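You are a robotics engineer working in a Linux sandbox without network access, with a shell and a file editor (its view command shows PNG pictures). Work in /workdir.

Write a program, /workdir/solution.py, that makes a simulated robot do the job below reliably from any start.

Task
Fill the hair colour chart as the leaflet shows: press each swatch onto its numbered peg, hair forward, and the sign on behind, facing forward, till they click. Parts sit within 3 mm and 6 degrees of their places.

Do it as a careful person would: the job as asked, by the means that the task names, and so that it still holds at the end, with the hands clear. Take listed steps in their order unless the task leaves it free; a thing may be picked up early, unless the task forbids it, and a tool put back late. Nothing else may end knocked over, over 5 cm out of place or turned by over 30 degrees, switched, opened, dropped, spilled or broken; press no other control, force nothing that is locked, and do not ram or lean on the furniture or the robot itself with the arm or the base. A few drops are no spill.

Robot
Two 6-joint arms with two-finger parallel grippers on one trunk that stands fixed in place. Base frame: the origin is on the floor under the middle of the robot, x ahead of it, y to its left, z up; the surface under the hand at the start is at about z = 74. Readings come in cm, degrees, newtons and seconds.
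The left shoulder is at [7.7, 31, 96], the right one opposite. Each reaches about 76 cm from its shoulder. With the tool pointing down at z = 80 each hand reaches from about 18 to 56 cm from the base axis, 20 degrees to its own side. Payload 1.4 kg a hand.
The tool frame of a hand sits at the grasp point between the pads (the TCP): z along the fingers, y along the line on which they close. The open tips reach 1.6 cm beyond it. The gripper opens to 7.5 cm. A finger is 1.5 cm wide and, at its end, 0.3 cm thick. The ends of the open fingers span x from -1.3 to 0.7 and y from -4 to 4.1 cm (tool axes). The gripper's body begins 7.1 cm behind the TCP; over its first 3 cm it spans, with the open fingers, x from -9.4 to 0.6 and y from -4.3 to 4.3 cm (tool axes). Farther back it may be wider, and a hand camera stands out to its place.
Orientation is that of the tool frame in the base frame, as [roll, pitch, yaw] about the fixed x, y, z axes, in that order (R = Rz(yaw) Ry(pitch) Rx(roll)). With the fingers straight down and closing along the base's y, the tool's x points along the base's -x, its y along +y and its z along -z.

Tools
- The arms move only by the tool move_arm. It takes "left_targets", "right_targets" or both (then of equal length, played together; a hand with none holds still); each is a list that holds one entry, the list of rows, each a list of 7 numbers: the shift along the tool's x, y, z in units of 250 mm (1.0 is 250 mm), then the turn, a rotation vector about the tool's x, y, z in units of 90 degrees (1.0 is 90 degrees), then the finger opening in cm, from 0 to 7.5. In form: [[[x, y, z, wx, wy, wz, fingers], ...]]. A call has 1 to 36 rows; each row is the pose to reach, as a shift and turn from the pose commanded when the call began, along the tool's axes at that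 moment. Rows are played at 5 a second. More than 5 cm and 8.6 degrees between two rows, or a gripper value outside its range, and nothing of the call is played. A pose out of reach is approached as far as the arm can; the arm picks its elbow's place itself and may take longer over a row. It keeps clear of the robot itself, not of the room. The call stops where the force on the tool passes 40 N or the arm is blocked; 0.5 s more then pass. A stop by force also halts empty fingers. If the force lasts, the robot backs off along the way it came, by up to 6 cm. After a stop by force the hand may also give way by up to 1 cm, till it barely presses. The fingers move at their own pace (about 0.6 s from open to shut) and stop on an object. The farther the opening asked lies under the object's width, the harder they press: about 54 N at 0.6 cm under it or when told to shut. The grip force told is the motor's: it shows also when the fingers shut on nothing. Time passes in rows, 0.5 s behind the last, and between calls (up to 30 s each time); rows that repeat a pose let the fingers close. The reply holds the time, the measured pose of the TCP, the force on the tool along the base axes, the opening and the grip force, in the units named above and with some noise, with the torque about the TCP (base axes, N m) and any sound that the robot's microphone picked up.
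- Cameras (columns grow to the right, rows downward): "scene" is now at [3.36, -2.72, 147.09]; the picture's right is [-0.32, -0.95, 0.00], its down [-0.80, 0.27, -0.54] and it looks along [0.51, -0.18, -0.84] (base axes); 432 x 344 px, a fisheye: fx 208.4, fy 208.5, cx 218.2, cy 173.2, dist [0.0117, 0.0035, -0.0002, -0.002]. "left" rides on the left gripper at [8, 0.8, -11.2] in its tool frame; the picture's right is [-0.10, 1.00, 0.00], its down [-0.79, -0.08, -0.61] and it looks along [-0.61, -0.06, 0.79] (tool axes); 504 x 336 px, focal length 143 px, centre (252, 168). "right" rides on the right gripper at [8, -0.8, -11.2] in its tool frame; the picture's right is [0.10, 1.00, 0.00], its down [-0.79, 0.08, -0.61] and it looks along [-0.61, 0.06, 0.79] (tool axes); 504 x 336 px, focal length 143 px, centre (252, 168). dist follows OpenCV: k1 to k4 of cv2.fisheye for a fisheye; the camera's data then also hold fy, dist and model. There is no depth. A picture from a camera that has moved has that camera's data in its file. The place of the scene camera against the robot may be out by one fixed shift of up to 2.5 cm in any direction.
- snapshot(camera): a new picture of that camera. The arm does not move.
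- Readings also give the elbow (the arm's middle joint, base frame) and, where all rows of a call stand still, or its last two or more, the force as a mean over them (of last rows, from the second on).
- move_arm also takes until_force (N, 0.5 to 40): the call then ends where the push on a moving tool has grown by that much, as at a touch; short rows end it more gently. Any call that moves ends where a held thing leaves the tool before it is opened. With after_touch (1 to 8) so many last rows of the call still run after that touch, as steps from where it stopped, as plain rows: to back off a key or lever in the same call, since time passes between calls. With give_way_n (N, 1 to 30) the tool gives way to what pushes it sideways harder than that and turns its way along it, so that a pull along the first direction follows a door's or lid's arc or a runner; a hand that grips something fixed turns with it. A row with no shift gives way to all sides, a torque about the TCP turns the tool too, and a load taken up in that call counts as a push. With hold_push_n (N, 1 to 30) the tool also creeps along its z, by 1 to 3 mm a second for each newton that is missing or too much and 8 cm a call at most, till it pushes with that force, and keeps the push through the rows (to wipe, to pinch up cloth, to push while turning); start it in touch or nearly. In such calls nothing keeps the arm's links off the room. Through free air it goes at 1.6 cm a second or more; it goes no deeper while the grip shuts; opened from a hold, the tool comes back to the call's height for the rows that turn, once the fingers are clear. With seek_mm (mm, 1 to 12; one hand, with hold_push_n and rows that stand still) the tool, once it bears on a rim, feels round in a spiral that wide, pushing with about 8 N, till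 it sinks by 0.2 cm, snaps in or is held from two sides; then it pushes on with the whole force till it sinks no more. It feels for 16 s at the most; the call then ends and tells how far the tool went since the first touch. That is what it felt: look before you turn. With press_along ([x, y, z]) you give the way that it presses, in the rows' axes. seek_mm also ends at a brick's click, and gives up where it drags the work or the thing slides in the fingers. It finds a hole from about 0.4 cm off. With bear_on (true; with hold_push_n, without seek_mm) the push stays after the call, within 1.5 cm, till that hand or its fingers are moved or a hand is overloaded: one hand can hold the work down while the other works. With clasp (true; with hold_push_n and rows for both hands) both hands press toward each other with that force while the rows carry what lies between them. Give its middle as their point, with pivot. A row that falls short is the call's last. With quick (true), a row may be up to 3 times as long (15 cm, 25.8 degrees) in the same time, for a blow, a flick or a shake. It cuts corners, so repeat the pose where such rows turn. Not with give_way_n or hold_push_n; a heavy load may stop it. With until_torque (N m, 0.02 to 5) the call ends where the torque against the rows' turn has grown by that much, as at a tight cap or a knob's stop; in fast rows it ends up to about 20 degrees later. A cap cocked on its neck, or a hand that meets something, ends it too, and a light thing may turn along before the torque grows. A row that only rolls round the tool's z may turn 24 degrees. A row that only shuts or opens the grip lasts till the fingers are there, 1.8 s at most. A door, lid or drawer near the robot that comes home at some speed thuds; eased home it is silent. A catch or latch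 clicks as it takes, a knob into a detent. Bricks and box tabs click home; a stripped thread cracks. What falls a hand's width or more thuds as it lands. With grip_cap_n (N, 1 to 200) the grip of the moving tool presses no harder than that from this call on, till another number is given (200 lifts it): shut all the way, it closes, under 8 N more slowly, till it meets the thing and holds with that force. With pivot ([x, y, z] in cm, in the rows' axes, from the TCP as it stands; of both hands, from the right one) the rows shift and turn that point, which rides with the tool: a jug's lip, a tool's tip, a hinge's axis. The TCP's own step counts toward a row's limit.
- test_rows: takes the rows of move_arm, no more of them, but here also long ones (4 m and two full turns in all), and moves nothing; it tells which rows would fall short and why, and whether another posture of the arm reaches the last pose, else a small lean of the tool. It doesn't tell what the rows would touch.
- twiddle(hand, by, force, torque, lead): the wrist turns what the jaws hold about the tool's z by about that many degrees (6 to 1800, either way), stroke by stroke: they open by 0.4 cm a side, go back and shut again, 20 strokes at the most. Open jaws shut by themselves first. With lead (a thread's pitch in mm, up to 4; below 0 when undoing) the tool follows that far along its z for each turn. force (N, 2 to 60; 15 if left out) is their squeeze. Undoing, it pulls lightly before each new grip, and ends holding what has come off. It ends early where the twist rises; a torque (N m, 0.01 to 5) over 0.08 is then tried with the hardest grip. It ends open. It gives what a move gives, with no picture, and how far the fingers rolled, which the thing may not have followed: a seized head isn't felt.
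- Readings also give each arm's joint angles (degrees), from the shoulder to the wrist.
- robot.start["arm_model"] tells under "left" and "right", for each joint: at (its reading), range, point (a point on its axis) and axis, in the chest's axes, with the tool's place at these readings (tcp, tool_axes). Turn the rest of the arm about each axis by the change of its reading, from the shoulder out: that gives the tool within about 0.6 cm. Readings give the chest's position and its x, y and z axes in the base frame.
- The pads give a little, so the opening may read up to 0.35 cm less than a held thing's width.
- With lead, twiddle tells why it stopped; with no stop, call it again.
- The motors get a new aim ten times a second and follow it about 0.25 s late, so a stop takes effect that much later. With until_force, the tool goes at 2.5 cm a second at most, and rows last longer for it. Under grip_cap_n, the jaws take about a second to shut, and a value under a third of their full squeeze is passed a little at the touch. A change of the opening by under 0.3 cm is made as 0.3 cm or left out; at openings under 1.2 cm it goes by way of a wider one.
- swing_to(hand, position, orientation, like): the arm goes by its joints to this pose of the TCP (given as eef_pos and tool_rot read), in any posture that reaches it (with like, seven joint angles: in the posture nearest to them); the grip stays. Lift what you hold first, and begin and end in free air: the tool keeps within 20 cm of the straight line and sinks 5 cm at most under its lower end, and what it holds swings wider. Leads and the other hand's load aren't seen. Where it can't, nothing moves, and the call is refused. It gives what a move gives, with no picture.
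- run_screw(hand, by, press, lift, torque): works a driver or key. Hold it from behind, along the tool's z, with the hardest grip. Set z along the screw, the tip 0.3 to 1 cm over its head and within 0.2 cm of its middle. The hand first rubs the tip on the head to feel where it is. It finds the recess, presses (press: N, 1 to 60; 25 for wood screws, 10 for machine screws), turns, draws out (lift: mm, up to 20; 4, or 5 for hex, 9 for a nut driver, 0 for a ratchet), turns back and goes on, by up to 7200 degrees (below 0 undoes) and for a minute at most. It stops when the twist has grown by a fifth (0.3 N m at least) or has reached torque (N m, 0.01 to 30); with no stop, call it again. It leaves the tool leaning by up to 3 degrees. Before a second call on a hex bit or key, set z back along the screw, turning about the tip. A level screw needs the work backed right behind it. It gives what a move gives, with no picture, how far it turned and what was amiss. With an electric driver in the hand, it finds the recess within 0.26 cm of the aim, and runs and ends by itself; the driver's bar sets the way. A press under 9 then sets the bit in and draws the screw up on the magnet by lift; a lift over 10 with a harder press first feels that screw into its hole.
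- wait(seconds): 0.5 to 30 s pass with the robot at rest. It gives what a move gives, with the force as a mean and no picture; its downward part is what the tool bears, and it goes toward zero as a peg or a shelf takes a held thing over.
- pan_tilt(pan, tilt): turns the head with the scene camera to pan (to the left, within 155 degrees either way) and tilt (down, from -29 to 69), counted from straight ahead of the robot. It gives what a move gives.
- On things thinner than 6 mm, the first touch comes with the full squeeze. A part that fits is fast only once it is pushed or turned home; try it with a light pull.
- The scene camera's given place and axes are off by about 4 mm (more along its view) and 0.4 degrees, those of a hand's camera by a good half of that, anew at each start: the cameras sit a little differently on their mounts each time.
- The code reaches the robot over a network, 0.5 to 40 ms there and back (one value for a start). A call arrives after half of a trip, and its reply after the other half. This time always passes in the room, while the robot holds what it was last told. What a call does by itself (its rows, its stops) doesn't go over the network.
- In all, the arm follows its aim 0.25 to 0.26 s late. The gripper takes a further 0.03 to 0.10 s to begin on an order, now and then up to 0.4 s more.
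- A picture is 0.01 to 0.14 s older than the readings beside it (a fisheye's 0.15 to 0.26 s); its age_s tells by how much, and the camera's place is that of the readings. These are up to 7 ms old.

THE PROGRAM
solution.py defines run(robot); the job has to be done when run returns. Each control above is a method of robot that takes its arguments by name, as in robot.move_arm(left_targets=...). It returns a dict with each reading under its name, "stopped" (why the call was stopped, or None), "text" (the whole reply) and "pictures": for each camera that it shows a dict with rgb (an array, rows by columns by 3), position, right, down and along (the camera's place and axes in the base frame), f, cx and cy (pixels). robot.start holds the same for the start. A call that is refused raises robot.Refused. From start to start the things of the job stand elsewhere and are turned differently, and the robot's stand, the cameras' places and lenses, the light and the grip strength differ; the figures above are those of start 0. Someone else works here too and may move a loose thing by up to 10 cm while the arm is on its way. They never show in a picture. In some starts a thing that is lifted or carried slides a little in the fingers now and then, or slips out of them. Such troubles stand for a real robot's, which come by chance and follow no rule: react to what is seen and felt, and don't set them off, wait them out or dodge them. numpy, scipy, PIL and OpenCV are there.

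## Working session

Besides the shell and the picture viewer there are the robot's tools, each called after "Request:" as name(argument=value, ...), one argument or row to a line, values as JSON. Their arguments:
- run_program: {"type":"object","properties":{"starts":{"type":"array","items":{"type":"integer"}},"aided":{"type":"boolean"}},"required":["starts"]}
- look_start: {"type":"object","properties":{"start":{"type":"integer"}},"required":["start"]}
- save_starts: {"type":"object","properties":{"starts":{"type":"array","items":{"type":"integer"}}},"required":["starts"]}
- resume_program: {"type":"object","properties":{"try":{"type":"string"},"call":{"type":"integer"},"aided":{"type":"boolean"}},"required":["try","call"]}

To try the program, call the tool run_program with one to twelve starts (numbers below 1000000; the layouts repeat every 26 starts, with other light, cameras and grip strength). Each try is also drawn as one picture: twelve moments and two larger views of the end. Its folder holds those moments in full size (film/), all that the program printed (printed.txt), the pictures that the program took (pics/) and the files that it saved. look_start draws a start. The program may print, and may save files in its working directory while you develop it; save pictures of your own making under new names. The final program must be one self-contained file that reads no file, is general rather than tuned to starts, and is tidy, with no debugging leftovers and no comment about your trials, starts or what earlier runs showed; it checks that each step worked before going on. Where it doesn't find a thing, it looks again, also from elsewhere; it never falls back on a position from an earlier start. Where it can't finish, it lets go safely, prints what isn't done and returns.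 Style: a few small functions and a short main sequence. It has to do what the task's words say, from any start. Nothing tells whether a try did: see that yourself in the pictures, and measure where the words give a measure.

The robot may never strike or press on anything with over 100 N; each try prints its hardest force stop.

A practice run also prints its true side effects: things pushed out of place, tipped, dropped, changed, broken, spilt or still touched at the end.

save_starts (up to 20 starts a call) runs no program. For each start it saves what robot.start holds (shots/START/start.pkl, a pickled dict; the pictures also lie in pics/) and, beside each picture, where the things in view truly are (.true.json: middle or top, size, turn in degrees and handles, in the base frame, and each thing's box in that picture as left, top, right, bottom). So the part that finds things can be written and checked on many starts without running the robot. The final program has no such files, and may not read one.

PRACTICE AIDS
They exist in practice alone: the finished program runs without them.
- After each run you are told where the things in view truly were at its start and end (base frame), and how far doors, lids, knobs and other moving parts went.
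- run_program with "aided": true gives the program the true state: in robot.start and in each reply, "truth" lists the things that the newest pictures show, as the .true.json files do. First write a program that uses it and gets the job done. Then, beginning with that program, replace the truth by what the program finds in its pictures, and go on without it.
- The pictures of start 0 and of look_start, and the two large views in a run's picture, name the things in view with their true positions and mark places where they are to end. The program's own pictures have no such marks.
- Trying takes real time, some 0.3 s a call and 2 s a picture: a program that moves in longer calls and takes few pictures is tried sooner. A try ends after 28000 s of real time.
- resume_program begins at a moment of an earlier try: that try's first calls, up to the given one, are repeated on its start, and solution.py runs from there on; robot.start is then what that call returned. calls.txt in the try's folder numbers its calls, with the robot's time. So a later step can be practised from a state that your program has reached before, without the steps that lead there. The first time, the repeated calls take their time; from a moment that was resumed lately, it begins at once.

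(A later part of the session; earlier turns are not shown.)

```bash
cd /workdir/dev; cat p5_table.py p6_plan.py
```

```text
# ---------------------------------------------------------------- what lies where

HEAD_VIEWS = ((0, 55), (14, 50), (-14, 50))


def disk(diameter):
    return cv2.getStructuringElement(cv2.MORPH_ELLIPSE, (round(diameter / CELL) | 1,) * 2)


def clearance(heights, points):
    """How far the lowest of each set of points lies above a height map."""
    column, row = np.moveaxis(np.clip(np.round(map_cells(points)), 0, np.subtract(heights.shape[::-1], 1)).astype(int), -1, 0)
    return (points[..., 2] - heights[row, column]).min(-1)


class Table:
    """The poses of the board and the loose parts, and the room that other things take."""

    def __init__(self):
        self.board, self.parts, self.filled = None, {}, []
        self.home, self.pulls = None, 0         # where the board stood at first, and how often it was drawn nearer
        self.head_drop, self.stale = None, True
        self.foreign = np.zeros(MAP_POINTS.shape[:2], bool)

    def place(self, name):
        return self.board @ at(*PLACES[name])

    def board_hull(self):
        return carry(self.board, corners((0, 0, -BOARD_SIZE[2]), BOARD_SIZE))

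    def hulls(self, but=()):
        poses = {**self.parts, **{name: self.place(name) for name in self.filled}}
        return [hull for name, T in poses.items() if name not in but for hull in part_hulls(name, T)]

    def heights(self, but=None, board=True):
        """A height map; foreign things at the back (the leaflet) count as rising steeply."""
        depth = cv2.distanceTransform(np.uint8(self.foreign & (MAP_POINTS[..., 0] > 60)), cv2.DIST_L2, 3) * CELL
        heights, hulls = np.float32(TABLE_Z + np.minimum(3 * depth, 27)), self.hulls([but])
        if board and self.board is not None:
            hulls.append(self.board_hull())
        for hull in sorted(hulls, key=lambda hull: hull[:, 2].max()):
            cv2.fillConvexPoly(heights, cv2.convexHull(np.round(map_cells(hull)).astype(np.int32)), float(hull[:, 2].max()))
        return heights

    def survey(self, picture, wanted):
        """Update the board's and the wanted parts' poses from a picture of the head camera."""
        if self.head_drop is None:      # the board's size tells how high the camera truly is
            self.head_drop = self.find_board(from_above(picture, 0), 1.5)[2, 3] - BOARD_Z
        view = from_above(picture, self.head_drop)
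        self.board = levelled(self.find_board(view, 0.01), BOARD_Z)
        self.home, self.stale = self.board if self.home is None else self.home, False
        colours = Colours(view, self.board)
        known, self.parts = self.parts, {}
        if SIGN in wanted:
            self.mask_foreign(colours, 11)
            self.find_sign(colours)
        self.mask_foreign(colours, 5.5)
        self.find_swatches(colours, [name for name in wanted if name != SIGN])
        for name, T in self.parts.items():
            if name in known and np.less(gap(known[name], T), (1.0, 15)).all():
                self.parts[name] = known[name]

    def find_board(self, view, height_spread):
        x, y, yaw = grid(np.arange(26, 70), np.arange(-30, 31), np.arange(0, 180, 4)).T
        poses, outline = at(x, y, BOARD_Z, yaw), box_edges((0, 0, 0), (*BOARD_SIZE[:2], 0), None, -1, 4, 1, (2, 1))
        ways = poses[np.argmax(view.edge_scores(poses, outline, 3))] @ at(yaw=np.array([0, 180]))
        if self.filled:
            ways = [min(ways, key=lambda T: gap(T, self.board)[1])]
        fits = [view.fit(T, board_edges(view.eye(T), self.filled), (0.01, 0.01, 3, 1, 1, height_spread),
                         reaches=(5, 4, 3, 2, 2)) for T in ways]
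        fit = max(fits, key=lambda fit: fit.share)
        if fit.share < 0.5:
            raise Setback("the board is not in sight")
        return fit.pose

    def mask_foreign(self, colours, width):
        """Mask the parts known so far, and all unknown things wider than this."""
        view = colours.view
        odd = cv2.morphologyEx(np.uint8(colours.oddness > 0.4), cv2.MORPH_CLOSE, disk(0.7))
        foreign = cv2.morphologyEx(odd & ~view.covered(self.hulls() + [self.board_hull()], 7), cv2.MORPH_OPEN, disk(width))
        view.hidden, self.foreign = view.covered(self.hulls(), 5) | cv2.dilate(foreign, disk(0.7)), foreign > 0

    def odd_spots(self, colours, pitch):
        """Points of the table or board where the picture shows something else."""
        view, step = colours.view, round(pitch / CELL)
        points = np.dstack([MAP_POINTS, np.full(MAP_POINTS.shape[:2], TABLE_Z + 1)])[::step, ::step]
        pixels = view.project(np.eye(4), points)
        points = points[(sample(colours.oddness, pixels) > 0.2) & view.shows(pixels) & (points[..., 0] > 20) & (np.abs(points[..., 1]) < 57)]
        on_board = (np.abs(carry(inv(self.board), points)[:, :2]) < np.divide(BOARD_SIZE[:2], 2)).all(1)
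        return np.c_[points[:, :2], np.where(on_board, BOARD_Z, TABLE_Z)]

    def find_sign(self, colours):
        spots = self.odd_spots(colours, 1.5)
        poses = at(*spots.T[..., None], np.arange(0, 360, 15)).reshape(-1, 4, 4)
        best = poses[np.argmax(colours.likeness(SIGN, poses))]
        T, score = colours.refine(SIGN, best, ((1.5, 12, 3), (0.5, 4, 3)))
        if score > 0.25:
            self.parts[SIGN] = T

    def find_swatches(self, colours, names):
        """Give each name its likeliest spot, the surest first; the board's print can deceive."""
        middles = at(*self.odd_spots(colours, 0.75).T[..., None], np.arange(0, 360, 15)).reshape(-1, 4, 4)
        poses = middles @ at(y=3)
        scores = np.array([colours.likeness(name, poses) - 0.15 * (poses[:, 2, 3] > TABLE_Z) for name in names])
        while scores.size and scores.max() > 0.08:
            index, best = np.unravel_index(np.argmax(scores), scores.shape)
            T = self.parts[names[index]] = colours.refine(names[index], poses[best], ((0.6, 12, 3),))[0]
            taken = carry(T, [(0, y, 0) for y in (0, -2, -4, -5.5)])[:, None, :2]
            scores[index] = -1
            for ends in (middles, poses):
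                scores[:, np.linalg.norm(ends[:, :2, 3] - taken, axis=-1).min(0) < 1.7] = -1


# ---------------------------------------------------------------- choosing grasps
# A grasp is the tool's pose in a part's frame. Tilting the hand about its closing line gives reach.
# For taking up only, it may also lean or be skewed: the part then turns into line with the pads.

DOWN = pose((0, 180, 0))
Grip = namedtuple("Grip", "along flip tilt lean skew", defaults=(0, 0))
SWATCH_GRIPS = [Grip(0, flip, tilt) for flip in (0, 180) for tilt in (-25, -15, -5, 5, 15, 25, 30, 35, 40)]
SIGN_GRIPS = [Grip(along, flip, tilt) for along in (-6, -2.5, 0, 2.5, 6) for flip in (0, 180) for tilt in (-20, 0, 15, 30)]
SWATCH_SLANTS = [(lean, skew) for lean in span(24, 8) for skew in span(20, 10)]
SIGN_SLANTS = [(lean, 0) for lean in span(60, 5) if abs(lean) not in (5, 10)]
OPENING = {False: 4.4, True: 2.6}       # on the way to a swatch, to the sign
WIDTH = {False: CLIP_SIZE[0], True: SIGN_PANEL[1]}
PINCH_HEIGHT = {False: 1.1, True: SIGN_HEIGHT - 1.5}
TRUNK_CLEARANCE = 19.5                  # the gripper stays this far ahead of the base
STAGING_SPOTS = at(*grid(np.arange(27, 57, 3), span(42, 3), [TABLE_Z], np.arange(0, 360, 30)).T)


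def attitude(grip, yaw):
    return at(yaw=yaw + grip.skew) @ pose((grip.lean, 0, 0)) @ at(yaw=grip.flip) @ pose((0, -grip.tilt, 0)) @ DOWN


def hook(grip, tipped):
    """Tool pose and opening with the far pad over the top edge of the sign, which has tipped that far."""
    side, slant = np.sign(grip.lean), np.radians(abs(grip.lean) - tipped)
    overhang = min(1.8, 2.6 / (np.tan(slant) + 1e-6))
    opening = SIGN_PANEL[1] / np.cos(slant) + overhang * np.tan(slant) + 0.8
    heel = at(grip.along, -side * SIGN_FOOT[1] / 2) @ pose((side * tipped, 0, 0))
    edge = carry(heel, (0, side * (SIGN_FOOT[1] + SIGN_PANEL[1]) / 2, SIGN_HEIGHT))
    tips = edge + carry(pose((grip.lean, 0, 0)), (0, side * (0.15 - opening / 2), -overhang))
    return at(*tips) @ attitude(grip, 0) @ at(z=-1.6), opening


def grasp(name, grip):
    """Tool pose and opening with which the hand arrives at a part."""
    if name == SIGN and grip.lean:
        return hook(grip, 0)
    if name == SIGN:
        return at(grip.along, 0, SIGN_HEIGHT - 2.4) @ attitude(grip, 0) @ at(z=-1.6), OPENING[True]
    R = attitude(grip, 90)
    lowest = carry(R, grid((-0.55, 0.6), (-2, 2), [1.6]))[:, 2].min()
    x, y, _ = carry(R, (-0.1, 0, 1))
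    return at(-x, -y, (0.2 if grip.lean else 0.45) - lowest) @ R, OPENING[False]


def gripper_points(opening):
    """Points on the fingers, the gripper's body and its camera, in the tool frame."""
    fingers = [(x, side * (opening / 2 + y), z) for side in (-1, 1) for far, thick, z in
               ((-0.55, 0.3, 1.6), (-1.7, 0.55, 0), (-2.8, 0.85, -1.5), (-4.3, 1.7, -3.5)) for x in (far, 0.6) for y in (0, thick)]
    return np.vstack([fingers, grid((-9.4, -4.4, 0.6), (-4.5, 0, 4.5), [-7.1]), grid([-9.4, 0.6], (-5.5, 5.5), [-10]),
                      grid([9.7], span(3, 1.5), [-9.9]), grid([6.3, 11], (-3, 3), [-12.5])])


def part_points(name):
    """Points all over a part's underside."""
    if name == SIGN:
        return grid(span(8.5, 1.06), (-1.1, 1.1), [0])
    return np.vstack([grid(span(1.3, 1.3), (-0.9, 0.9), [0]), hair_hull(name)[::2]])


def effort(arm, tools, opening, heights, spare=1.5):
    """A cost for each tool pose: it grows near joint limits and obstacles, and is infinite beyond."""
    margin = joint_margin(arm.joints_for(tools))
    costs, reached = np.full(margin.shape, np.inf), margin > spare
    points = carry(tools[reached], gripper_points(opening))
    room = np.minimum(clearance(heights, points), points[..., 0].min(-1) - TRUNK_CLEARANCE)
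    costs[reached] = np.where(room > -1.8, 0.8 * np.clip(1 - margin[reached] / 12, 0, 1) + 2 * np.clip(0.15 - room, 0, 2), np.inf)
    return costs


def awkwardness(name, grip):
    return 0.5 * ((grip.tilt - 5) / 35) ** 2 + 0.01 * grip.along ** 2 + abs(grip.skew) / 25 + abs(grip.lean) / (30 if name == SIGN else 16)


def seating_effort(arm, name, places, grasps, heights):
    """Cost of pressing a part home with each grasp; the sign must be held between its pegs."""
    tools = places[..., None, :, :] @ grasps
    costs = sum(effort(arm, at(z=z) @ tools, WIDTH[name == SIGN] + 0.9, heights) for z in (0, 1.4)) / 2
    tilt, reach = np.degrees(np.arccos(-grasps[:, 2, 2])), np.linalg.norm((tools - arm.home)[..., :2, 3], axis=-1)
    weakness = 0.8 * (tilt / 40) ** 3 + 0.1 * np.clip(reach - 54, 0, None)
    return np.where(np.abs(carry(grasps, [(0, 0, 1.6)])[:, 0, 0]) < 3.2, costs + weakness, np.inf)


class Route:
    """The cheapest ways for one part to its place, if need be by way of free spots on the table."""

    def __init__(self, arms, table, name):
        self.arms, self.name, self.place, self.heights = arms, name, table.place(name), table.heights(but=name)
        self.grips = SIGN_GRIPS if name == SIGN else SWATCH_GRIPS
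        grasps = np.array([grasp(name, grip)[0] for grip in self.grips])
        taken = cv2.dilate(np.uint8((self.heights > TABLE_Z) | table.foreign), disk(3.5))
        self.spots = STAGING_SPOTS[clearance(TABLE_Z + taken, carry(STAGING_SPOTS, part_points(name))) > -0.5]
        unease = np.tile([awkwardness(name, grip) for grip in self.grips], len(arms))
        handling = np.hstack([self.staging_effort(arm, grasps) for arm in arms])
        self.from_hand = seating = np.hstack([seating_effort(arm, name, self.place, grasps, self.heights) for arm in arms])
        for _ in range(3):
            self.from_spot = 1.2 + (handling + unease + self.from_hand).min(1)
            self.from_hand = np.minimum(seating, (handling + self.from_spot[:, None]).min(0, initial=np.inf))

    def staging_effort(self, arm, grasps):
        return effort(arm, self.spots[:, None] @ grasps, OPENING[self.name == SIGN], self.heights, spare=9)

    def first_grasp(self, T):
        """The arm and grip with which to take the part from T."""
        slants, best = SIGN_SLANTS if self.name == SIGN else SWATCH_SLANTS, (np.inf, None, None)
        for (arm, grip), onward in zip(itertools.product(self.arms, self.grips), self.from_hand):
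            if onward < best[0]:
                grips = [grip._replace(lean=lean, skew=skew) for lean, skew in slants]
                tools, openings = zip(*(grasp(self.name, grip) for grip in grips))
                costs = onward + effort(arm, T @ np.array(tools), min(openings), self.heights) + [awkwardness(self.name, g) for g in grips]
                best = min(best, (costs.min(), arm, grips[np.argmin(costs)]), key=lambda option: option[0])
        if best[1] is None:
            raise Setback(f"no grasp brings the {self.name} to its place")
        return best[1:]

    def next_spot(self, arm, must_rest=False):
        """Where to set down what the arm holds, or None if it can go straight to its place."""
        grasps = inv(arm.held)[None]
        way = np.linalg.norm(self.spots[:, :2, 3] - self.place[:2, 3], axis=1)
        costs = self.staging_effort(arm, grasps)[:, 0] + np.minimum(self.from_spot, 50) + 0.004 * way
        seating = np.inf if must_rest else seating_effort(arm, self.name, self.place, grasps, self.heights)[0]
        if min(seating, costs.min()) == np.inf:
            raise Setback(f"there is no room for the {self.name}")
        return None if seating < costs.min() + 0.5 else self.spots[np.argmin(costs)]


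def board_shift(arms, table, names):
    """The least shift of the board that brings these parts' places well within reach."""
    shifts = grid(np.arange(0, -16, -1), span(8, 1))
    boards, bare = at(*shifts.T) @ table.board, np.full(table.foreign.shape, TABLE_Z)
    costs = 0.25 * np.linalg.norm(shifts, axis=1) + (1 + 3 * table.pulls) * shifts.any(1)
    for name in names:
        grasps = np.array([grasp(name, grip)[0] for grip in (SIGN_GRIPS if name == SIGN else SWATCH_GRIPS)])
        efforts = np.hstack([seating_effort(arm, name, boards @ at(*PLACES[name]), grasps, bare) for arm in arms]).min(1)
        costs += 4 * np.clip(efforts - 0.5, 0, 10)
    loose = np.vstack([carry(T, part_points(name)) for name, T in table.parts.items()] + [np.zeros((1, 3))])
    intrusion = (np.divide(BOARD_SIZE[:2], 2) + 0.3 - np.abs(carry(inv(boards), loose)[..., :2])).min(-1).max(-1)
    overhang = 20 - carry(boards, corners((0, 0, 0), BOARD_SIZE))[..., 0].min(-1)
    return shifts[np.argmin(costs + 2 * np.clip(intrusion, 0, 3) + 2 * np.clip(overhang, 0, None))]
```

```bash
cd /workdir/dev; cat p7_skills.py
```

```text
# ---------------------------------------------------------------- moving about and looking

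def travel(arm, table, T, opening=None):
    """Go to T by the joints, drawing the hand up and back wherever it would come near something."""
    heights, points = cv2.dilate(table.heights(but=arm.load), disk(3)), gripper_points(max(arm.opening, opening or 0))
    if arm.load:
        points = np.vstack([points, carry(arm.held, part_points(arm.load))])
    goal = arm.joints_for(arm.within_reach(T))
    easing = np.sin(np.linspace(0, np.pi / 2, 2 + int(np.abs(goal - arm.q).max() / 4))[1:])
    tools = np.array([arm.true_pose(arm.q + (goal - arm.q) * part) for part in easing])
    inward = (arm.home - tools)[:, :3, 3] * (1, 1, 0)
    retreat = 0.4 * inward / np.linalg.norm(inward, axis=1, keepdims=True) + (0, 0, 0.8)
    options = pose(shift=retreat[:, None] * np.arange(25)[:, None]) @ tools[:, None]
    from_ends = np.linalg.norm(tools[:, None, :2, 3] - [arm.tool[:2, 3], tools[-1, :2, 3]], axis=-1).min(1)
    room = 1.5 + np.minimum(from_ends, 2.5) * bool(arm.load)        # a load may droop in the fingers
    needed = np.argmax(np.minimum(clearance(heights, carry(options, points)), room[:, None]), axis=1)
    index = np.arange(len(tools))
    lifts = (needed - np.maximum(2 * np.abs(index - index[:, None]) - 2, 0)).max(1)
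    arm.glide([np.clip(arm.joints_for(T), JOINT_LOW - 1, JOINT_HIGH + 1) for T in options[index, lifts]], opening)


def park(arms, table):
    for arm in arms:
        if not arm.parked:
            side = SIDES[arm.side]
            travel(arm, table, at(24, 48 * side, 96, 45 * side) @ DOWN)
            arm.rest()
            arm.parked = True


def see_board(arm, table, view):
    """The board's pose as this view shows it; the table's entry follows."""
    seated = [name for name in table.filled if name != SIGN]
    view = view.without(table.hulls([arm.load, *seated]) + (part_hulls(arm.load, arm.tool @ arm.held) if arm.load else []))
    edges, poses = board_edges(view.eye(table.board), table.filled), around(table.board, 0.9, 2, 3)
    start = poses[np.argmax(view.edge_scores(poses, edges, 1.5))]
    fit = view.fit(table.board, edges, (0.4, 0.4, 2, 0.5, 0.5, 0.25), start, (4, 3, 2, 1.5))
    if fit.share < 0.6 or fit.count < 30:
        raise Setback("the board is not where it was")
    table.board = levelled(fit.pose, BOARD_Z)
    return fit.pose


def find_part(arm, table, name):
    """Search the hand camera's view for a loose part, near where it was last seen."""
    view, T = arm.look(), table.parts[name]
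    if name != SIGN:
        near = copy.copy(view)
        near.hidden = view.hidden | 1 - view.covered([carry(T, corners((0, 0, 0), (22, 22, 0)))], 15)
        colours = Colours(near, table.board)
        T, score = colours.refine(name, T, ((3, 30, 6), (0.5, 6, 3)))
        if score < 0.1 or colours.hair_name(name, T) != name:
            raise Setback(f"the {name} is not where it was")
    edges, poses = part_edges(name, view.eye(T)), around(T, 2, 8, 8) if name == SIGN else around(T, 1.5, 15, 6)
    fit = view.fit(T, edges, (0.5, 0.5, 10, 1, 1, 0.15), poses[np.argmax(view.edge_scores(poses, edges, 1.2))])
    if fit.share < 0.65:
        raise Setback(f"the {name} is not lying as expected")
    table.parts[name] = levelled(fit.pose, T[2, 3])
    return fit.pose


def check_part(arm, name, T):
    """A closer look at a part just found; in the hand's shadow the earlier pose may be the better one."""
    view = arm.look()
    fit = view.fit(T, part_edges(name, view.eye(T)), (0.3, 0.3, 2, 0.2, 0.2, 0.1))
    if fit.share < 0.45:
        raise Setback(f"the {name} has been moved")
    return fit.pose if fit.share > 0.8 else T


def holds(arm):
    return abs(arm.opening - WIDTH[arm.load == SIGN]) < 0.35


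def has_slid(arm, view):
    """Whether the held clip shows elsewhere than it did when the fingers closed."""
    x, y, width, height = cv2.boundingRect(view.covered([carry(arm.tool @ arm.held, corners((0, 0, 0.1), (1.9, 1.6, 1.6)))]))
    then, now = (np.log(v.grey + 15) - cv2.GaussianBlur(np.log(v.grey + 15), (0, 0), 2) for v in (arm.as_taken, view))
    match = cv2.matchTemplate(now[y - 14:y + height + 14, x:x + width], then[y:y + height, x:x + width], cv2.TM_CCOEFF_NORMED)
    return match.max() > max(match[12:17].max() + 0.1, 0.4)


def see_load(arm, view):
    """Check that the part is still in the hand; it is no longer trusted once it has slid."""
    if not holds(arm):
        raise Setback(f"the {arm.load} is not in the hand")
    if arm.load == SIGN:
        T = arm.tool @ arm.held
        firm, loose = (view.fit(T, part_edges(SIGN, view.eye(T)), spread, reaches=(5, 4, 3, 2, 1.5))
                       for spread in ((0.3, 1, 0.3, 0.3, 0.05, 0.03), (0.3, 5, 0.3, 0.5, 0.05, 0.5)))
        turned = gap(T, loose.pose)[1]
        fit = loose if turned > 2.5 else firm
        slid = fit.share < 0.6 or turned > 8
        arm.held = arm.held if slid else inv(arm.tool) @ fit.pose
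    else:
        slid = has_slid(arm, view)
    if slid and arm.slides < 2:        # shadows can feign a slide, so not for ever
        arm.trusted, arm.slides = False, arm.slides + 1


def calibration_poses(arm, table, count):
    """Joint positions, as unlike each other as can be, from which the hand camera sees the board."""
    x, y, z, yaw, lean, tilt = np.random.default_rng(0).uniform((28, -10, 81, -130, -12, -15), (62, 40, 87, 130, 12, 40), (6000, 6)).T
    tools = at(x, y * SIDES[arm.side], z, yaw) @ pose(np.c_[lean, -tilt, 0 * x]) @ DOWN
    right, down, depth = carry(inv(tools @ arm.mount), [table.board[:3, 3]])[:, 0].T
    good = (depth > 13) & (depth < 28) & (np.abs(right) < 0.9 * depth) & (np.abs(down / depth + 0.35) < 0.35)
    q = arm.joints_for(tools[good & (effort(arm, tools, 7.5, cv2.dilate(table.heights(), disk(10)) + 2, spare=4) < 0.6)])
    chosen = [q[0]]
    while len(chosen) < count:
        chosen.append(q[np.argmax(np.linalg.norm((q - np.array(chosen)[:, None]) * (1.5, 1, 0.7, 1, 1, 0.6), axis=2).min(0))])
    return chosen


def calibrate(arm, table):
    """Learn where the hand truly is by looking at the board from many postures."""
    todo, sightings, misfits = calibration_poses(arm, table, 10), [], []
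    fingers_found, board = False, table.board
    while todo:
        travel(arm, table, arm.true_pose(todo.pop(np.argmin([np.abs(q - arm.q).max() for q in todo]))), 7.5)
        fingers_found = fingers_found or arm.find_fingers()
        view, spread = arm.look(), (5, 5, 5, 4, 4, 3)
        edges = board_edges(view.eye(board), table.filled)
        poses = view.camera @ pose(grid(span(10, 1), span(10, 1), span(6, 3))) @ inv(view.camera) @ board
        fit = view.fit(board, edges, spread, poses[np.argmax(view.edge_scores(poses, edges[::3], 2))], (8, 6, 4, 3, 2))
        fit = view.fit(fit.pose, board_edges(view.eye(fit.pose), table.filled), spread)
        if fingers_found and fit.share > 0.75 and fit.count > 150:
            sightings.append((arm.q, arm.lag, board @ inv(fit.pose) @ arm.tool))
            misfits = arm.calibrate(sightings)
    if len(misfits) < 6 or np.sort(misfits)[-2] > 0.35:
        raise Setback(f"the {arm.side} arm's views of the board do not agree")


# ---------------------------------------------------------------- handling the parts

def in_line(name, held):
    """A part's pose in the tool frame once the pads have turned and centred it."""
    axis = held[:3, int(name == SIGN)]
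    turn, centre = np.cross(axis, (0, np.sign(axis[1]), 0)), carry(held, (0, 0, PINCH_HEIGHT[name == SIGN]))
    sine = np.linalg.norm(turn) + 1e-9
    return pose(turn / sine * np.degrees(np.arcsin(sine)), centre * (1, 0, 1)) @ at(*-centre) @ held


def tip_into_hand(arm, T, grip):
    """Draw the far sign's top towards the robot till it lies along the fingers; returns its new pose."""
    for tipped in np.linspace(0, abs(grip.lean), 5)[1:]:
        tool, opening = hook(grip, tipped)
        arm.straight(T @ tool, opening)
    arm.straight(T @ tool @ at(z=0.6))
    return T @ tool @ at(z=0.6) @ inv(grasp(SIGN, grip._replace(lean=0))[0])


def pick(arm, table, name, grip):
    """Take a part up, unless the closer look shows that it needs another grasp."""
    tool, opening = grasp(name, grip)
    travel(arm, table, at(z=7) @ table.parts[name] @ tool, opening)
    T = find_part(arm, table, name)
    if joint_margin(arm.joints_for(T @ tool)) < -2:
        return
    arm.straight(arm.within_reach(at(z=3.5) @ T @ tool))
    T = check_part(arm, name, T)
    arm.settle(arm.within_reach(at(z=2.8 if name == SIGN else 1.7) @ T @ tool), 0.25)
    if arm.settle(T @ tool, 0.25) > 0.55:
        raise Setback(f"the fingers do not get to the {name}")
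    if name == SIGN and grip.lean:
        T = tip_into_hand(arm, T, grip)
    arm.set_grip(0)
    if abs(arm.opening - WIDTH[name == SIGN]) > 0.3:
        raise Setback(f"the fingers missed the {name}")
    arm.load, arm.held = name, in_line(name, inv(arm.tool) @ T)
    arm.clicks, arm.trusted, arm.as_taken = 0, not (name == SIGN and grip.lean), arm.look()
    arm.rise(3.5)


def let_go(arm):
    is_sign, arm.load = arm.load == SIGN, None
    arm.set_grip(WIDTH[is_sign] + 1.0)
    arm.rise(4.5 if is_sign else 3.5)


def set_down(arm, table, spot):
    name = arm.load
    travel(arm, table, at(z=3.5) @ spot @ inv(arm.held))
    for z in (1, -0.1):
        arm.straight(at(z=z) @ spot @ inv(arm.held))
    table.parts[name] = levelled(arm.tool @ arm.held, TABLE_Z)
    let_go(arm)


def see_place(arm, table):
    view = arm.look()
    see_load(arm, view)
    return see_board(arm, table, view) @ at(*PLACES[arm.load])


def height_over(arm, place):
    return (inv(place) @ arm.tool @ arm.held)[2, 3]


def drop_onto_peg(arm, place):
    """Lower the part, circling lightly if it bears on the peg; tells whether it went down over it."""
    def path(points):
        return [arm.joints_to(place @ at(*point) @ inv(arm.held)) for point in points]

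    arm.glide(path([(0, 0, z) for z in (1.2, 0.9, 0.5, 0.1)]))
    for radius in (0.5, 0.8):
        if height_over(arm, place) > 0.3 and not arm.clicks:
            turn = np.linspace(0, 8 * np.pi, 34)
            reach = radius * np.sin(turn / 8)
            arm.glide(path(np.c_[reach * np.cos(turn), reach * np.sin(turn), 0 * turn + 0.2]))
    return height_over(arm, place) < PEG_TOP - 0.3


def pressing_force(q, newtons, slack):
    """A downward force, slanted just enough that the soft arm's aim need not lead it too far."""
    give, down = jacobian(q) @ yielding(q), np.array([0, 0, -newtons])
    forces = down + np.outer(np.linspace(0, 1, 21), [*np.linalg.lstsq(give[:, :2], -give @ down, rcond=None)[0], 0])
    return forces[np.argmin(np.maximum(np.linalg.norm(forces @ give.T, axis=1), slack + 0.25 * np.linalg.norm(forces, axis=1)))]


def press(arm, place):
    """Push harder and harder until the part clicks, and again with more slant if the arm is stopped."""
    q = arm.joints_for(at(z=-height_over(arm, place)) @ arm.tool)
    for slack in (5.5, 3):
        with contextlib.suppress(Setback):
            for newtons in (7, 13, 18, 22, 26, 29, 32):
                if not arm.clicks:
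                    arm.glide([q], lead=yielding(q) @ pressing_force(q, newtons, slack))
            break
    arm.play([arm.q])


def seat(arm, table):
    """Bring the part over its peg and press it on; one that does not click has to be grasped anew."""
    travel(arm, table, at(z=3.5) @ table.place(arm.load) @ inv(arm.held))
    place = see_place(arm, table)
    for nudge in (0, 0, 0.2, -0.2):
        if arm.trusted and not arm.clicks:
            arm.trusted = arm.settle(place @ at(0, nudge, 1.6) @ inv(arm.held), 0.2) < 1.2
            place = see_place(arm, table)
        if arm.trusted and not arm.clicks:
            if drop_onto_peg(arm, place @ at(0, nudge)):
                press(arm, place)
            if not arm.clicks:
                arm.rise(1.2)
    arm.trusted = False


def leave_seated(arm, table):
    table.filled.append(arm.load)
    table.parts.pop(arm.load, None)
    arm.slides = 0
    let_go(arm)


# ---------------------------------------------------------------- sliding the board

def best_hold(arms, table, handles, grips, opening):
    """Bring a hand over the best of the handles (start, end, extra cost); returns it and its pose in the board's frame."""
    heights, options = table.heights(board=False), []
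    for arm, (start, end, extra), grip in itertools.product(arms, handles, grips):
        tool = grasp(None, grip)[0]
        cost = sum(effort(arm, (T @ tool)[None], opening, room, spare=4)[0] for T, room in ((start, heights), (end, 0 * heights)))
        options.append((cost + extra + awkwardness(None, grip), arm, start @ tool))
    cost, arm, tool = min(options, key=lambda option: option[0])
    if cost == np.inf:
        raise Setback("the board is out of reach")
    park([other for other in arms if other is not arm], table)
    travel(arm, table, at(z=4) @ tool, opening)
    return arm, inv(table.board) @ tool


def slide_board(arm, table, way, length):
    """Move the tool along the table with just the force that the board needs, easing its weight."""
    start, newtons, done, table.stale = arm.tool, 4.0, 0.0, True
    with contextlib.suppress(Setback):
        while done < length - 0.4 and newtons < 18:
            q = arm.joints_for(at(*way * min(done + 1.5, length)) @ start)
            arm.glide([q], lead=yielding(q) @ np.r_[way, 0.4] * newtons)
            before, done = done, (arm.tool - start)[:2, 3] @ way
            newtons += 1.0 * (done < before + 0.5)
    arm.play([arm.q])
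    table.board = at(*way * done) @ table.board


def pull_board(arms, table, shift):
    """Draw the board nearer by a free peg that lies ahead of its middle."""
    way = shift / np.linalg.norm(shift)
    pegs = [table.board @ at(*peg) @ at(z=-0.3) for peg in [PLACES[name] for name in SWATCHES if name not in table.filled] + [*SIGN_PEGS]]
    leads = [(peg - table.board)[:2, 3] for peg in pegs]
    handles = [(peg, at(*shift + way) @ peg, 0.4 * abs(lead @ (way[1], -way[0])) - 0.1 * lead @ way) for peg, lead in zip(pegs, leads)]
    arm, hold = best_hold(arms, table, handles, SWATCH_GRIPS, 3)
    tool = see_board(arm, table, arm.look()) @ hold
    arm.settle(at(z=1.2) @ tool, 0.2)
    arm.settle(tool, 0.15, 2)
    arm.set_grip(0)
    if abs(arm.opening - PEG_SIZE[0]) > 0.3:
        raise Setback("the fingers missed the peg")
    slide_board(arm, table, way, np.linalg.norm(shift) + 1.5)
    arm.set_grip(3)
    arm.rise(4)


def walk_board_back(arms, table):
    """One push towards where the board stood, near a corner: turning it takes less force than sliding it."""
    home = inv(table.board) @ table.home
    turn, facing = yaw_of(home), round(np.degrees(np.arctan2(home[1, 3], home[0, 3])) / 90)
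    depth, width = BOARD_SIZE[:2][::(-1) ** abs(facing)]
    edge = table.board @ at(yaw=90 * facing) @ at(-depth / 2 - 0.5, np.copysign(width / 2 - 2, -turn), -BOARD_SIZE[2])
    way, length = edge[:2, 0], min(5.5 + abs(turn) / 3, 8)
    grips = [grip._replace(lean=lean) for grip in SWATCH_GRIPS if abs(grip.tilt) < 20 for lean in (-12, 0, 12)]
    arm, hold = best_hold(arms, table, [(edge, edge @ at(length), 0)], grips, 0)
    tool = at(*-1.2 * way) @ table.board @ hold
    arm.straight(at(z=2) @ tool)
    arm.settle(tool, 0.2, 2)
    slide_board(arm, table, way, length)
    arm.straight(at(*-way, 4) @ arm.tool)
```

```bash
cd /workdir/dev; cat p8_main.py hook.py; cat mk.sh sm.py lg.py
```

```text
# ---------------------------------------------------------------- the job

def look_over(robot, arms, table, needed=()):
    """Park the arms and map the table, from further head positions if something is missing."""
    park(arms, table)
    wanted = [name for name in PLACES if name not in table.filled + [arm.load for arm in arms]]
    for pan, tilt in HEAD_VIEWS:
        robot.pan_tilt(pan=pan, tilt=tilt)
        robot.wait(seconds=0.5)
        with contextlib.suppress(Setback):
            table.survey(robot.snapshot(camera="scene")["pictures"]["scene"], wanted)
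            if all(name in table.parts for name in needed if name in wanted):
                return
    raise Setback(f"the head camera does not find {', '.join(needed) or 'the board'}")


def back_off(arms, table):
    """After a setback: open a hand that holds nothing loose, and lift it clear."""
    for arm in arms:
        with contextlib.suppress(Setback):
            if arm.load and arm.clicks:
                leave_seated(arm, table)
            if not holds(arm):
                arm.load = None
            if not arm.parked:
                arm.set_grip(0 if arm.load else max(arm.opening + 1, 3))
                arm.rise(5)


def persist(robot, arms, table, step, tries):
    """Run a step until it reports that it is done, looking the table over after each setback."""
    for _ in range(tries):
        try:
            if table.stale:
                look_over(robot, arms, table)
            if step():
                return True
        except (Setback, robot.Refused) as setback:
            print(f"Looking again: {setback}")
            back_off(arms, table)
            table.stale = True
    return False


def get_ready(robot, arms, table):
    """Calibrate both arms; it only counts if the board stayed put meanwhile."""
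    board = table.board
    for arm in arms:
        calibrate(arm, table)
        park([arm], table)
    look_over(robot, arms, table)
    return gap(board, table.board)[0] < 0.6


def fetch(robot, arms, table, name):
    if name not in table.parts:
        look_over(robot, arms, table, [name])
    shift = board_shift(arms, table, [part for part in PLACES if part not in table.filled])
    if shift.any() and table.pulls < 3:
        table.pulls += 1
        pull_board(arms, table, shift)
    else:
        arm, grip = Route(arms, table, name).first_grasp(table.parts[name])
        park([other for other in arms if other is not arm], table)
        pick(arm, table, name, grip)


def deliver(arm, arms, table):
    spot = Route(arms, table, arm.load).next_spot(arm, must_rest=not arm.trusted)
    if spot is not None:
        return set_down(arm, table, spot)
    seat(arm, table)
    if arm.clicks:
        leave_seated(arm, table)


def advance(robot, arms, table, name):
    """Bring a part one move nearer to its place; tells whether it now sits there."""
    if name not in table.filled:
        holder = next((arm for arm in arms if arm.load), None)
        deliver(holder, arms, table) if holder else fetch(robot, arms, table, name)
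    return name in table.filled


def tidy_up(arms, table):
    """Set down what is still held, put the board back and take the hands away."""
    for arm in arms:
        if arm.load:
            arm.trusted = False
            deliver(arm, arms, table)
    astray = gap(table.board, table.home)[0] > 4
    walk_board_back(arms, table) if astray else park(arms, table)
    return not astray


def run(robot):
    arms, table = [Arm(robot, side) for side in SIDES], Table()
    if persist(robot, arms, table, lambda: get_ready(robot, arms, table), 4):
        for name in PLACES:
            if not persist(robot, arms, table, lambda: advance(robot, arms, table, name), 20):
                break
    persist(robot, arms, table, lambda: tidy_up(arms, table), 8)
    missing = [name for name in PLACES if name not in table.filled]
    print(f"Not done: {', '.join(missing)}" if missing else "The chart is complete.")


# ---- dev only
import pickle, time, traceback, os, sys
np.set_printoptions(precision=2, suppress=True, linewidth=190)
LOG = []; VIEWS = []; RB = [None]; TR = open('trace.txt', 'w', buffering=1)
def tr(*a): print(RB[0].n, *a, file=TR)
class Logged:
    def __init__(s, robot): s.robot = robot; s.start = robot.start; s.Refused = robot.Refused; s.truth = robot.start.get('truth'); s.n = 0
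    def __getattr__(s, name):
        def call(**kw):
            r = getattr(s.robot, name)(**kw); s.n += 1
            if r.get('truth'): s.truth = list({**{t['name']: t for t in s.truth or []}, **{t['name']: t for t in r['truth']}}.values())
            LOG.append((name, kw, {k: v for k, v in r.items() if k not in ('pictures', 'truth')}))
            if r.get('heard') or r.get('stopped'): tr('   HEARD', r.get('heard'), r.get('stopped'))
            return r
        return call
def thing(robot, name):
    return [t for t in robot.truth if name in t['name']][0]
def true_of(robot, name):
    t = thing(robot, name); T = at(*t['centre'], t['yaw'])
    return T @ (at(0, 0, .3) if name == 'board' else at(0, 0, -3.4) if name == 'sign' else at(0, 2.82, -.9))
def truly(name, rel=None):
    R = RB[0]
    try: T = true_of(R, name); B = true_of(R, 'board') @ at(*PLACES[name]) if rel else np.eye(4); return f"true{to_vector(inv(B) @ T)[[3, 4, 5, 2]]} tilt {thing(R, name)['tilt']}"
    except Exception: return ''
_look = Arm.look
def look(self, masked=True):
    v = _look(self, masked); f = sys._getframe(1); fn = f.f_code.co_name
    if fn == 'wrapped': fn = '?'
    VIEWS.append(dict(n=RB[0].n, side=self.side, camera=v.camera, tool=self.tool, opening=self.opening, load=self.load, held=self.held, by=fn, name=f.f_locals.get('name'), truth=RB[0].truth, q=self.q, trusted=self.trusted,
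                      board=TB[0].board if TB else None, parts=dict(TB[0].parts) if TB else {}, filled=list(TB[0].filled) if TB else []))
    return v
Arm.look = look
TB = []; _ti = Table.__init__
def ti(self): _ti(self); TB.append(self)
Table.__init__ = ti
FITS = []; _fit = View.fit
def fit(self, *a, **k): f = _fit(self, *a, **k); FITS.append(f); return f
View.fit = fit
def last(): return f'share {FITS[-1].share:.2f}/{FITS[-1].count}'
def wrap(name, before=None, after=None):
    f = globals().get(name)
    def wrapped(*a, **k):
        s = before(*a, **k) if before else None
        try: r = f(*a, **k)
        except Setback as e:
            if not hasattr(e, 'seen'): e.seen = 1; tr('  SETBACK in', name, e, last() if FITS else '')
            raise
        if after: after(r, s, *a, **k)
        return r
    if f: globals()[name] = wrapped
def rel(arm, place): return to_vector(inv(place) @ arm.tool @ arm.held)
wrap('calibrate', None, lambda r, s, arm, t: tr('calib', arm.side, arm.error))
wrap('look_over', None, lambda r, s, robot, arms, t, *a: tr('survey', t.board[:2, 3], round(yaw_of(t.board)), 'missing', [n for n in PLACES if n not in t.parts and n not in t.filled], 'off',
     [n for n in t.parts if robot.truth and any(n in x['name'] for x in robot.truth) and not np.less(gap(inv(t.board) @ t.parts[n], inv(true_of(robot, 'board')) @ true_of(robot, n)), (1.2, 15)).all()]))
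wrap('pick', lambda arm, t, n, g: tr('PICK', n, arm.side, tuple(map(int, g))), lambda r, s, arm, t, n, g: tr(' held', arm.opening, to_vector(grasp(n, g._replace(lean=0, skew=0))[0] @ arm.held)) if arm.load else tr(' not taken'))
wrap('find_part', lambda arm, t, n: t.parts[n], lambda r, s, arm, t, n: tr(' part', last(), to_vector(inv(s) @ r)[2:]))
wrap('check_part', None, lambda r, s, arm, n, T: tr(' part2', last(), to_vector(inv(T) @ r)[2:]))
wrap('see_load', lambda arm, *a, **k: arm.held, lambda r, s, arm, *a, **k: tr(' load', last(), to_vector(inv(s) @ arm.held), arm.opening, '' if arm.trusted else 'SLID'))
wrap('see_place', None, lambda r, s, arm, *a, **k: tr(' place', last(), rel(arm, r), truly(arm.load, 1)))
wrap('drop_onto_peg', lambda *a: RB[0].n, lambda r, s, arm, place, *a: tr(' DROP', r, 'calls', RB[0].n - s, rel(arm, place)))
wrap('press', lambda *a: RB[0].n, lambda r, s, arm, place, *a: tr(' PRESS', arm.clicks, 'calls', RB[0].n - s, rel(arm, place)))
wrap('seat', lambda arm, t: tr('SEAT', arm.load))
wrap('set_down', lambda arm, t, spot: tr('STAGE', arm.load, spot[:2, 3], round(yaw_of(spot))))
for _n in ('pull_board', 'walk_board_back'): wrap(_n, lambda arms, t, *a: tr('BOARD pulled', (t.board - t.home)[:2, 3].round(1), round(yaw_of(inv(t.home) @ t.board)), *a))
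_mt = cv2.matchTemplate
def mt(*a):
    r = _mt(*a); tr('  match', round(float(r[12:17].max()), 2), 'best', round(float(r.max()), 2), int(r.argmax()) - 14); return r
cv2.matchTemplate = mt
wrap('advance'); wrap('get_ready')
_run = run
def run(robot):
    RB[0] = Logged(robot)
    try: _run(RB[0])
    finally: pickle.dump(LOG, open('log.pkl', 'wb')); pickle.dump(VIEWS, open('views.pkl', 'wb'))
_print = print
def print(*a, **k):
    if 'file' in k or not str(a[0]).startswith('Looking'): _print(*a, **k)
    else: tr('!!', *a)
#!/bin/bash
cd /workdir/dev; cat "$@" > ../solution.py
import sys,glob,re,collections
for f in sorted(glob.glob(f'/workdir/runs/{sys.argv[1]}_*/trace.txt')):
    L=open(f).read().split('\n'); c=collections.OrderedDict()
    for a in L:
        if '!!' in a: c.setdefault(a.split('again: ')[1][:60].replace('the ',''),[]).append(a.split()[0])
        if 'SLID' in a: c.setdefault('SLID',[]).append(a.split()[0])
        if 'DROP False' in a: c.setdefault('nodrop',[]).append(a.split()[0])
        if 'PRESS 0' in a: c.setdefault('noclick',[]).append(a.split()[0])
        if 'not taken' in a: c.setdefault('nottaken',[]).append(a.split()[0])
        if 'HEARD' in a and 'snap None' not in a and 'left the tool' not in a: c.setdefault(a.split('HEARD')[1][:70],[]).append(a.split()[0])
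    print(f.split('/')[3],'picks',sum('PICK' in a for a in L),'|',*[f"{k}:{','.join(v[:4])}{'..x%d'%len(v) if len(v)>4 else ''};" for k,v in c.items()],*[a for a in L if 'pulled' in a])
import pickle,sys,numpy as np
np.set_printoptions(precision=1, suppress=True, linewidth=190)
L=pickle.load(open(f'/workdir/runs/{sys.argv[1]}/log.pkl','rb'))
for i in range(int(sys.argv[2])-1,int(sys.argv[3])):
    n,kw,r=L[i]
    if n!='move_arm': print(i+1,n); continue
    k=list(kw)[0]; s=k.split('_')[0]; rows=np.array(kw[k][0]); f=lambda v:' '.join(f'{x:.1f}' for x in v)
    print(i+1,s[0],len(rows),f(rows[-1,:6]*[25,25,25,90,90,90]),'| q',f(np.delete(r[s+'_joint angles'],2)),'| p',f(r[s+'_eef_pos']),'| F',f(r[s+'_force']),r[s+'_width'],r.get('heard') or '',(r['stopped'] or '')[17:])
```

```bash
cd /workdir/dev; python3 lg.py 020_start0 677 735
```

```text
677 l 3 -0.1 -0.4 -5.3 0.7 -0.7 0.1 | q 38.4 49.2 62.3 67.4 88.7 48.2 | p 38.6 -0.5 85.9 | F 3.7 -2.4 -1.0 1.55  
678 l 30 6.5 49.9 -11.7 -1.8 -1.9 -31.5 | q -45.0 4.6 103.5 70.6 88.7 -3.8 | p 24.0 47.9 96.3 | F 0.5 0.0 -0.7 1.55  
679 swing_to
680 r 35 17.6 20.9 14.8 -9.8 -5.7 -148.1 | q 25.8 4.5 143.4 28.4 85.4 -75.1 | p 27.6 -22.8 80.4 | F -0.2 -0.3 0.3 0.0  
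681 r 2 0.2 1.6 2.1 -0.6 0.1 0.5 | q 26.4 6.2 148.4 21.7 85.3 -74.6 | p 26.2 -23.1 78.3 | F 1.1 -0.6 0.7 0.0  
682 r 2 0.3 0.1 1.9 0.1 0.2 -0.5 | q 26.6 11.1 149.6 15.7 85.4 -74.5 | p 26.2 -23.1 76.4 | F -0.2 -1.5 1.7 0.0  
683 r 1 -0.3 -0.7 -0.1 0.7 -0.6 -0.4 | q 26.8 11.8 149.3 15.4 85.3 -74.8 | p 26.4 -23.0 76.3 | F 1.8 0.6 -0.3 0.0  
684 r 3 -0.3 -5.3 -0.7 7.5 -0.4 -1.0 | q 26.0 13.6 145.5 17.3 85.4 -75.6 | p 28.0 -22.5 76.6 | F -6.7 0.3 2.0 0.0  
685 r 2 -0.0 -1.6 0.3 -0.0 -0.2 -0.0 | q 25.0 16.1 141.9 21.6 84.3 -75.9 | p 28.1 -22.6 76.5 | F -8.8 -0.7 2.5 0.0  
686 r 2 -0.0 -1.5 -0.2 2.9 0.3 -0.4 | q 25.0 16.1 141.9 21.6 84.4 -75.9 | p 28.2 -22.6 76.5 | F -11.2 -2.4 3.3 0.0  
687 r 2 -0.1 -1.1 -0.2 2.1 -0.2 -0.4 | q 25.0 16.3 141.6 21.8 84.5 -75.9 | p 28.2 -22.6 76.5 | F -11.8 -1.8 3.7 0.0  
688 r 2 -0.1 -1.1 -0.2 2.1 -0.1 -0.3 | q 25.0 16.4 141.3 22.0 84.5 -75.9 | p 28.2 -22.6 76.5 | F -12.8 -2.0 3.1 0.0  
689 r 2 -0.1 -0.8 -0.1 1.7 -0.1 -0.3 | q 24.9 16.4 141.3 22.0 84.5 -75.9 | p 28.3 -22.6 76.5 | F -11.5 -0.5 3.3 0.0  
690 r 2 -0.2 -1.4 -0.2 2.4 -0.2 -0.3 | q 24.9 16.4 141.3 22.0 84.5 -76.0 | p 28.3 -22.6 76.6 | F -14.7 -2.3 2.7 0.0  
691 r 2 -0.1 -1.2 -0.2 2.2 -0.1 -0.3 | q 25.0 16.6 140.8 25.1 84.5 -75.3 | p 27.4 -22.9 76.7 | F -0.8 1.0 0.1 0.0  (right hand): the arm was blocked (hand on something outside); the commanded pose is now the measured one
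692 r 1 0.0 0.0 0.0 0.0 0.0 0.0 | q 25.0 16.6 140.8 22.9 84.6 -75.4 | p 28.2 -22.6 76.7 | F 1.4 -0.2 -0.7 0.0  
693 r 3 -0.8 0.1 -4.3 2.7 -0.7 -0.5 | q 25.7 6.6 140.5 30.4 84.7 -75.3 | p 28.2 -22.3 80.5 | F 1.3 -1.0 -2.9 0.0  
694 r 34 24.2 8.5 -17.4 11.1 0.5 147.8 | q -46.9 5.3 104.5 66.2 88.0 -0.4 | p 24.7 -49.2 95.3 | F 0.1 0.7 -1.5 0.0  
695 swing_to
696 pan_tilt
697 wait
698 snapshot
699 r 35 16.3 18.9 14.7 -10.1 -0.9 -148.3 | q 20.5 4.4 143.3 29.0 85.5 -81.2 | p 28.5 -24.8 80.5 | F 0.1 -0.3 1.5 0.0  
700 r 2 0.1 1.6 2.1 -0.6 -0.2 0.5 | q 21.4 6.6 147.9 22.5 85.4 -80.3 | p 27.1 -24.9 78.3 | F 1.2 -0.8 0.8 0.0  
701 r 2 0.5 0.1 1.9 0.1 0.1 0.2 | q 20.7 11.4 149.6 16.1 85.4 -80.9 | p 27.1 -25.2 76.3 | F -0.6 0.0 2.2 0.0  
702 r 3 -0.6 -5.9 -1.1 8.3 -0.1 -1.9 | q 20.5 12.6 146.6 16.6 85.6 -81.5 | p 28.8 -24.8 76.7 | F -6.4 -1.2 -0.8 0.0  
703 r 2 -0.1 -1.7 0.3 -0.0 -0.2 -0.0 | q 20.2 15.7 142.3 21.8 85.4 -81.6 | p 28.9 -24.8 76.6 | F -9.2 -0.9 1.9 0.0  
704 r 2 -0.0 -1.5 -0.2 2.9 0.3 -0.5 | q 20.1 16.0 141.9 22.1 85.3 -81.5 | p 29.0 -24.8 76.6 | F -10.6 -1.3 6.9 0.0  
705 r 2 -0.0 -1.2 -0.2 2.1 0.1 -0.4 | q 20.1 16.1 141.7 22.4 85.3 -81.5 | p 29.0 -24.8 76.6 | F -10.8 -1.4 4.6 0.0  
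706 r 2 -0.1 -1.1 -0.2 2.1 -0.1 -0.4 | q 20.0 16.1 141.6 22.4 85.4 -81.5 | p 29.1 -24.8 76.7 | F -11.8 -1.4 4.4 0.0  
707 r 2 -0.1 -1.1 -0.2 2.1 -0.2 -0.4 | q 20.1 16.3 141.3 22.7 85.5 -81.4 | p 29.1 -24.8 76.7 | F -14.2 -2.9 2.5 0.0  
708 r 2 -0.2 -1.2 -0.1 2.1 -0.4 -0.4 | q 20.0 16.3 141.1 22.7 85.6 -81.5 | p 29.3 -24.8 76.7 | F -14.1 -2.1 2.1 0.0  
709 r 2 -0.1 -1.2 -0.1 2.1 -0.0 -0.4 | q 20.1 16.4 140.8 24.8 85.5 -80.9 | p 28.5 -24.9 76.8 | F -0.2 0.3 -1.9 0.0  (right hand): the arm was blocked (hand on something outside); the commanded pose is now the measured one
710 r 1 -0.0 0.0 0.0 -0.0 -0.0 0.0 | q 20.2 16.4 140.8 23.5 85.5 -80.9 | p 29.0 -24.8 76.8 | F -0.6 0.2 -0.1 0.0  
711 r 3 -0.6 0.3 -4.3 1.8 -0.3 -0.3 | q 20.6 6.4 140.4 31.8 85.6 -80.8 | p 28.9 -24.7 80.7 | F 1.9 -1.0 -2.0 0.0  
712 r 35 22.1 9.1 -16.7 9.7 0.4 148.5 | q -46.6 5.8 103.7 67.3 88.7 0.0 | p 24.6 -49.1 95.5 | F 0.2 1.5 -1.5 0.0  
713 swing_to
714 pan_tilt
715 wait
716 snapshot
717 pan_tilt
718 wait
719 snapshot
720 r 35 15.6 19.1 14.9 -9.4 -2.0 -148.9 | q 19.6 4.7 143.2 28.8 85.4 -82.4 | p 28.8 -25.1 80.4 | F -0.8 -0.3 0.6 0.0  
721 r 2 0.1 1.5 2.1 -0.6 -0.1 0.2 | q 20.2 6.6 147.9 22.6 85.4 -82.2 | p 27.3 -25.4 78.3 | F 1.0 -0.4 2.0 0.0  
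722 r 2 0.5 0.1 1.9 0.1 0.1 0.5 | q 19.7 11.2 149.5 16.5 85.4 -82.3 | p 27.3 -25.6 76.5 | F -1.0 0.0 1.1 0.0  
723 r 1 -0.1 -0.7 -0.1 0.7 -0.3 -0.0 | q 19.4 12.0 148.9 16.3 85.2 -82.5 | p 27.5 -25.6 76.2 | F -0.9 0.7 -0.1 0.0  
724 r 3 -0.4 -5.3 -0.8 7.5 0.0 -1.9 | q 19.2 14.0 145.1 17.9 85.4 -83.1 | p 29.2 -25.1 76.5 | F -5.9 -0.1 -0.4 0.0  
725 r 2 -0.1 -1.7 0.3 -0.0 -0.3 -0.0 | q 19.0 16.3 141.8 21.9 85.1 -83.2 | p 29.3 -25.1 76.5 | F -8.4 -0.5 3.0 0.0  
726 r 2 0.0 -1.5 -0.2 2.9 0.4 -0.2 | q 19.1 16.8 141.0 22.7 85.2 -82.7 | p 29.3 -25.1 76.5 | F -10.9 -3.4 2.4 0.0  
727 r 2 -0.2 -1.2 -0.2 2.1 -0.4 -0.7 | q 19.0 17.0 140.8 22.8 85.2 -82.8 | p 29.4 -25.1 76.5 | F -11.1 -1.6 3.6 0.0  
728 r 2 -0.1 -1.1 -0.2 2.1 0.0 -0.4 | q 18.9 16.9 140.8 22.8 85.2 -82.8 | p 29.4 -25.1 76.5 | F -11.4 -1.9 1.6 0.0  
729 r 2 -0.1 -1.1 -0.2 2.1 0.0 -0.5 | q 19.0 16.9 140.8 22.8 85.3 -82.9 | p 29.5 -25.1 76.5 | F -12.5 -3.0 1.3 0.0  
730 r 2 -0.1 -1.1 -0.2 2.1 -0.2 -0.3 | q 18.9 16.9 140.6 22.8 85.3 -82.9 | p 29.6 -25.1 76.6 | F -13.9 -3.2 2.3 0.0  
731 r 2 -0.1 -1.2 -0.2 2.1 -0.0 -0.5 | q 18.9 17.2 139.9 25.8 85.6 -82.6 | p 28.9 -25.4 76.8 | F 0.0 -0.5 -0.3 0.0  (right hand): the arm was blocked (hand on something outside); the commanded pose is now the measured one
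732 r 1 -0.0 0.0 0.0 0.0 0.0 0.0 | q 18.9 17.2 139.9 23.8 85.6 -82.7 | p 29.7 -25.1 76.7 | F 0.3 0.1 -0.9 0.0  
733 r 3 -0.6 0.0 -4.3 2.6 -0.4 -0.6 | q 19.2 6.8 139.5 31.3 85.6 -82.8 | p 29.8 -25.0 80.8 | F 2.9 0.6 -1.9 0.0  
734 r 35 21.5 10.0 -16.7 9.7 0.6 149.3 | q -47.1 5.6 104.4 66.7 88.2 -0.5 | p 24.5 -49.2 95.3 | F 0.1 0.9 -1.8 0.0  
735 swing_to
```

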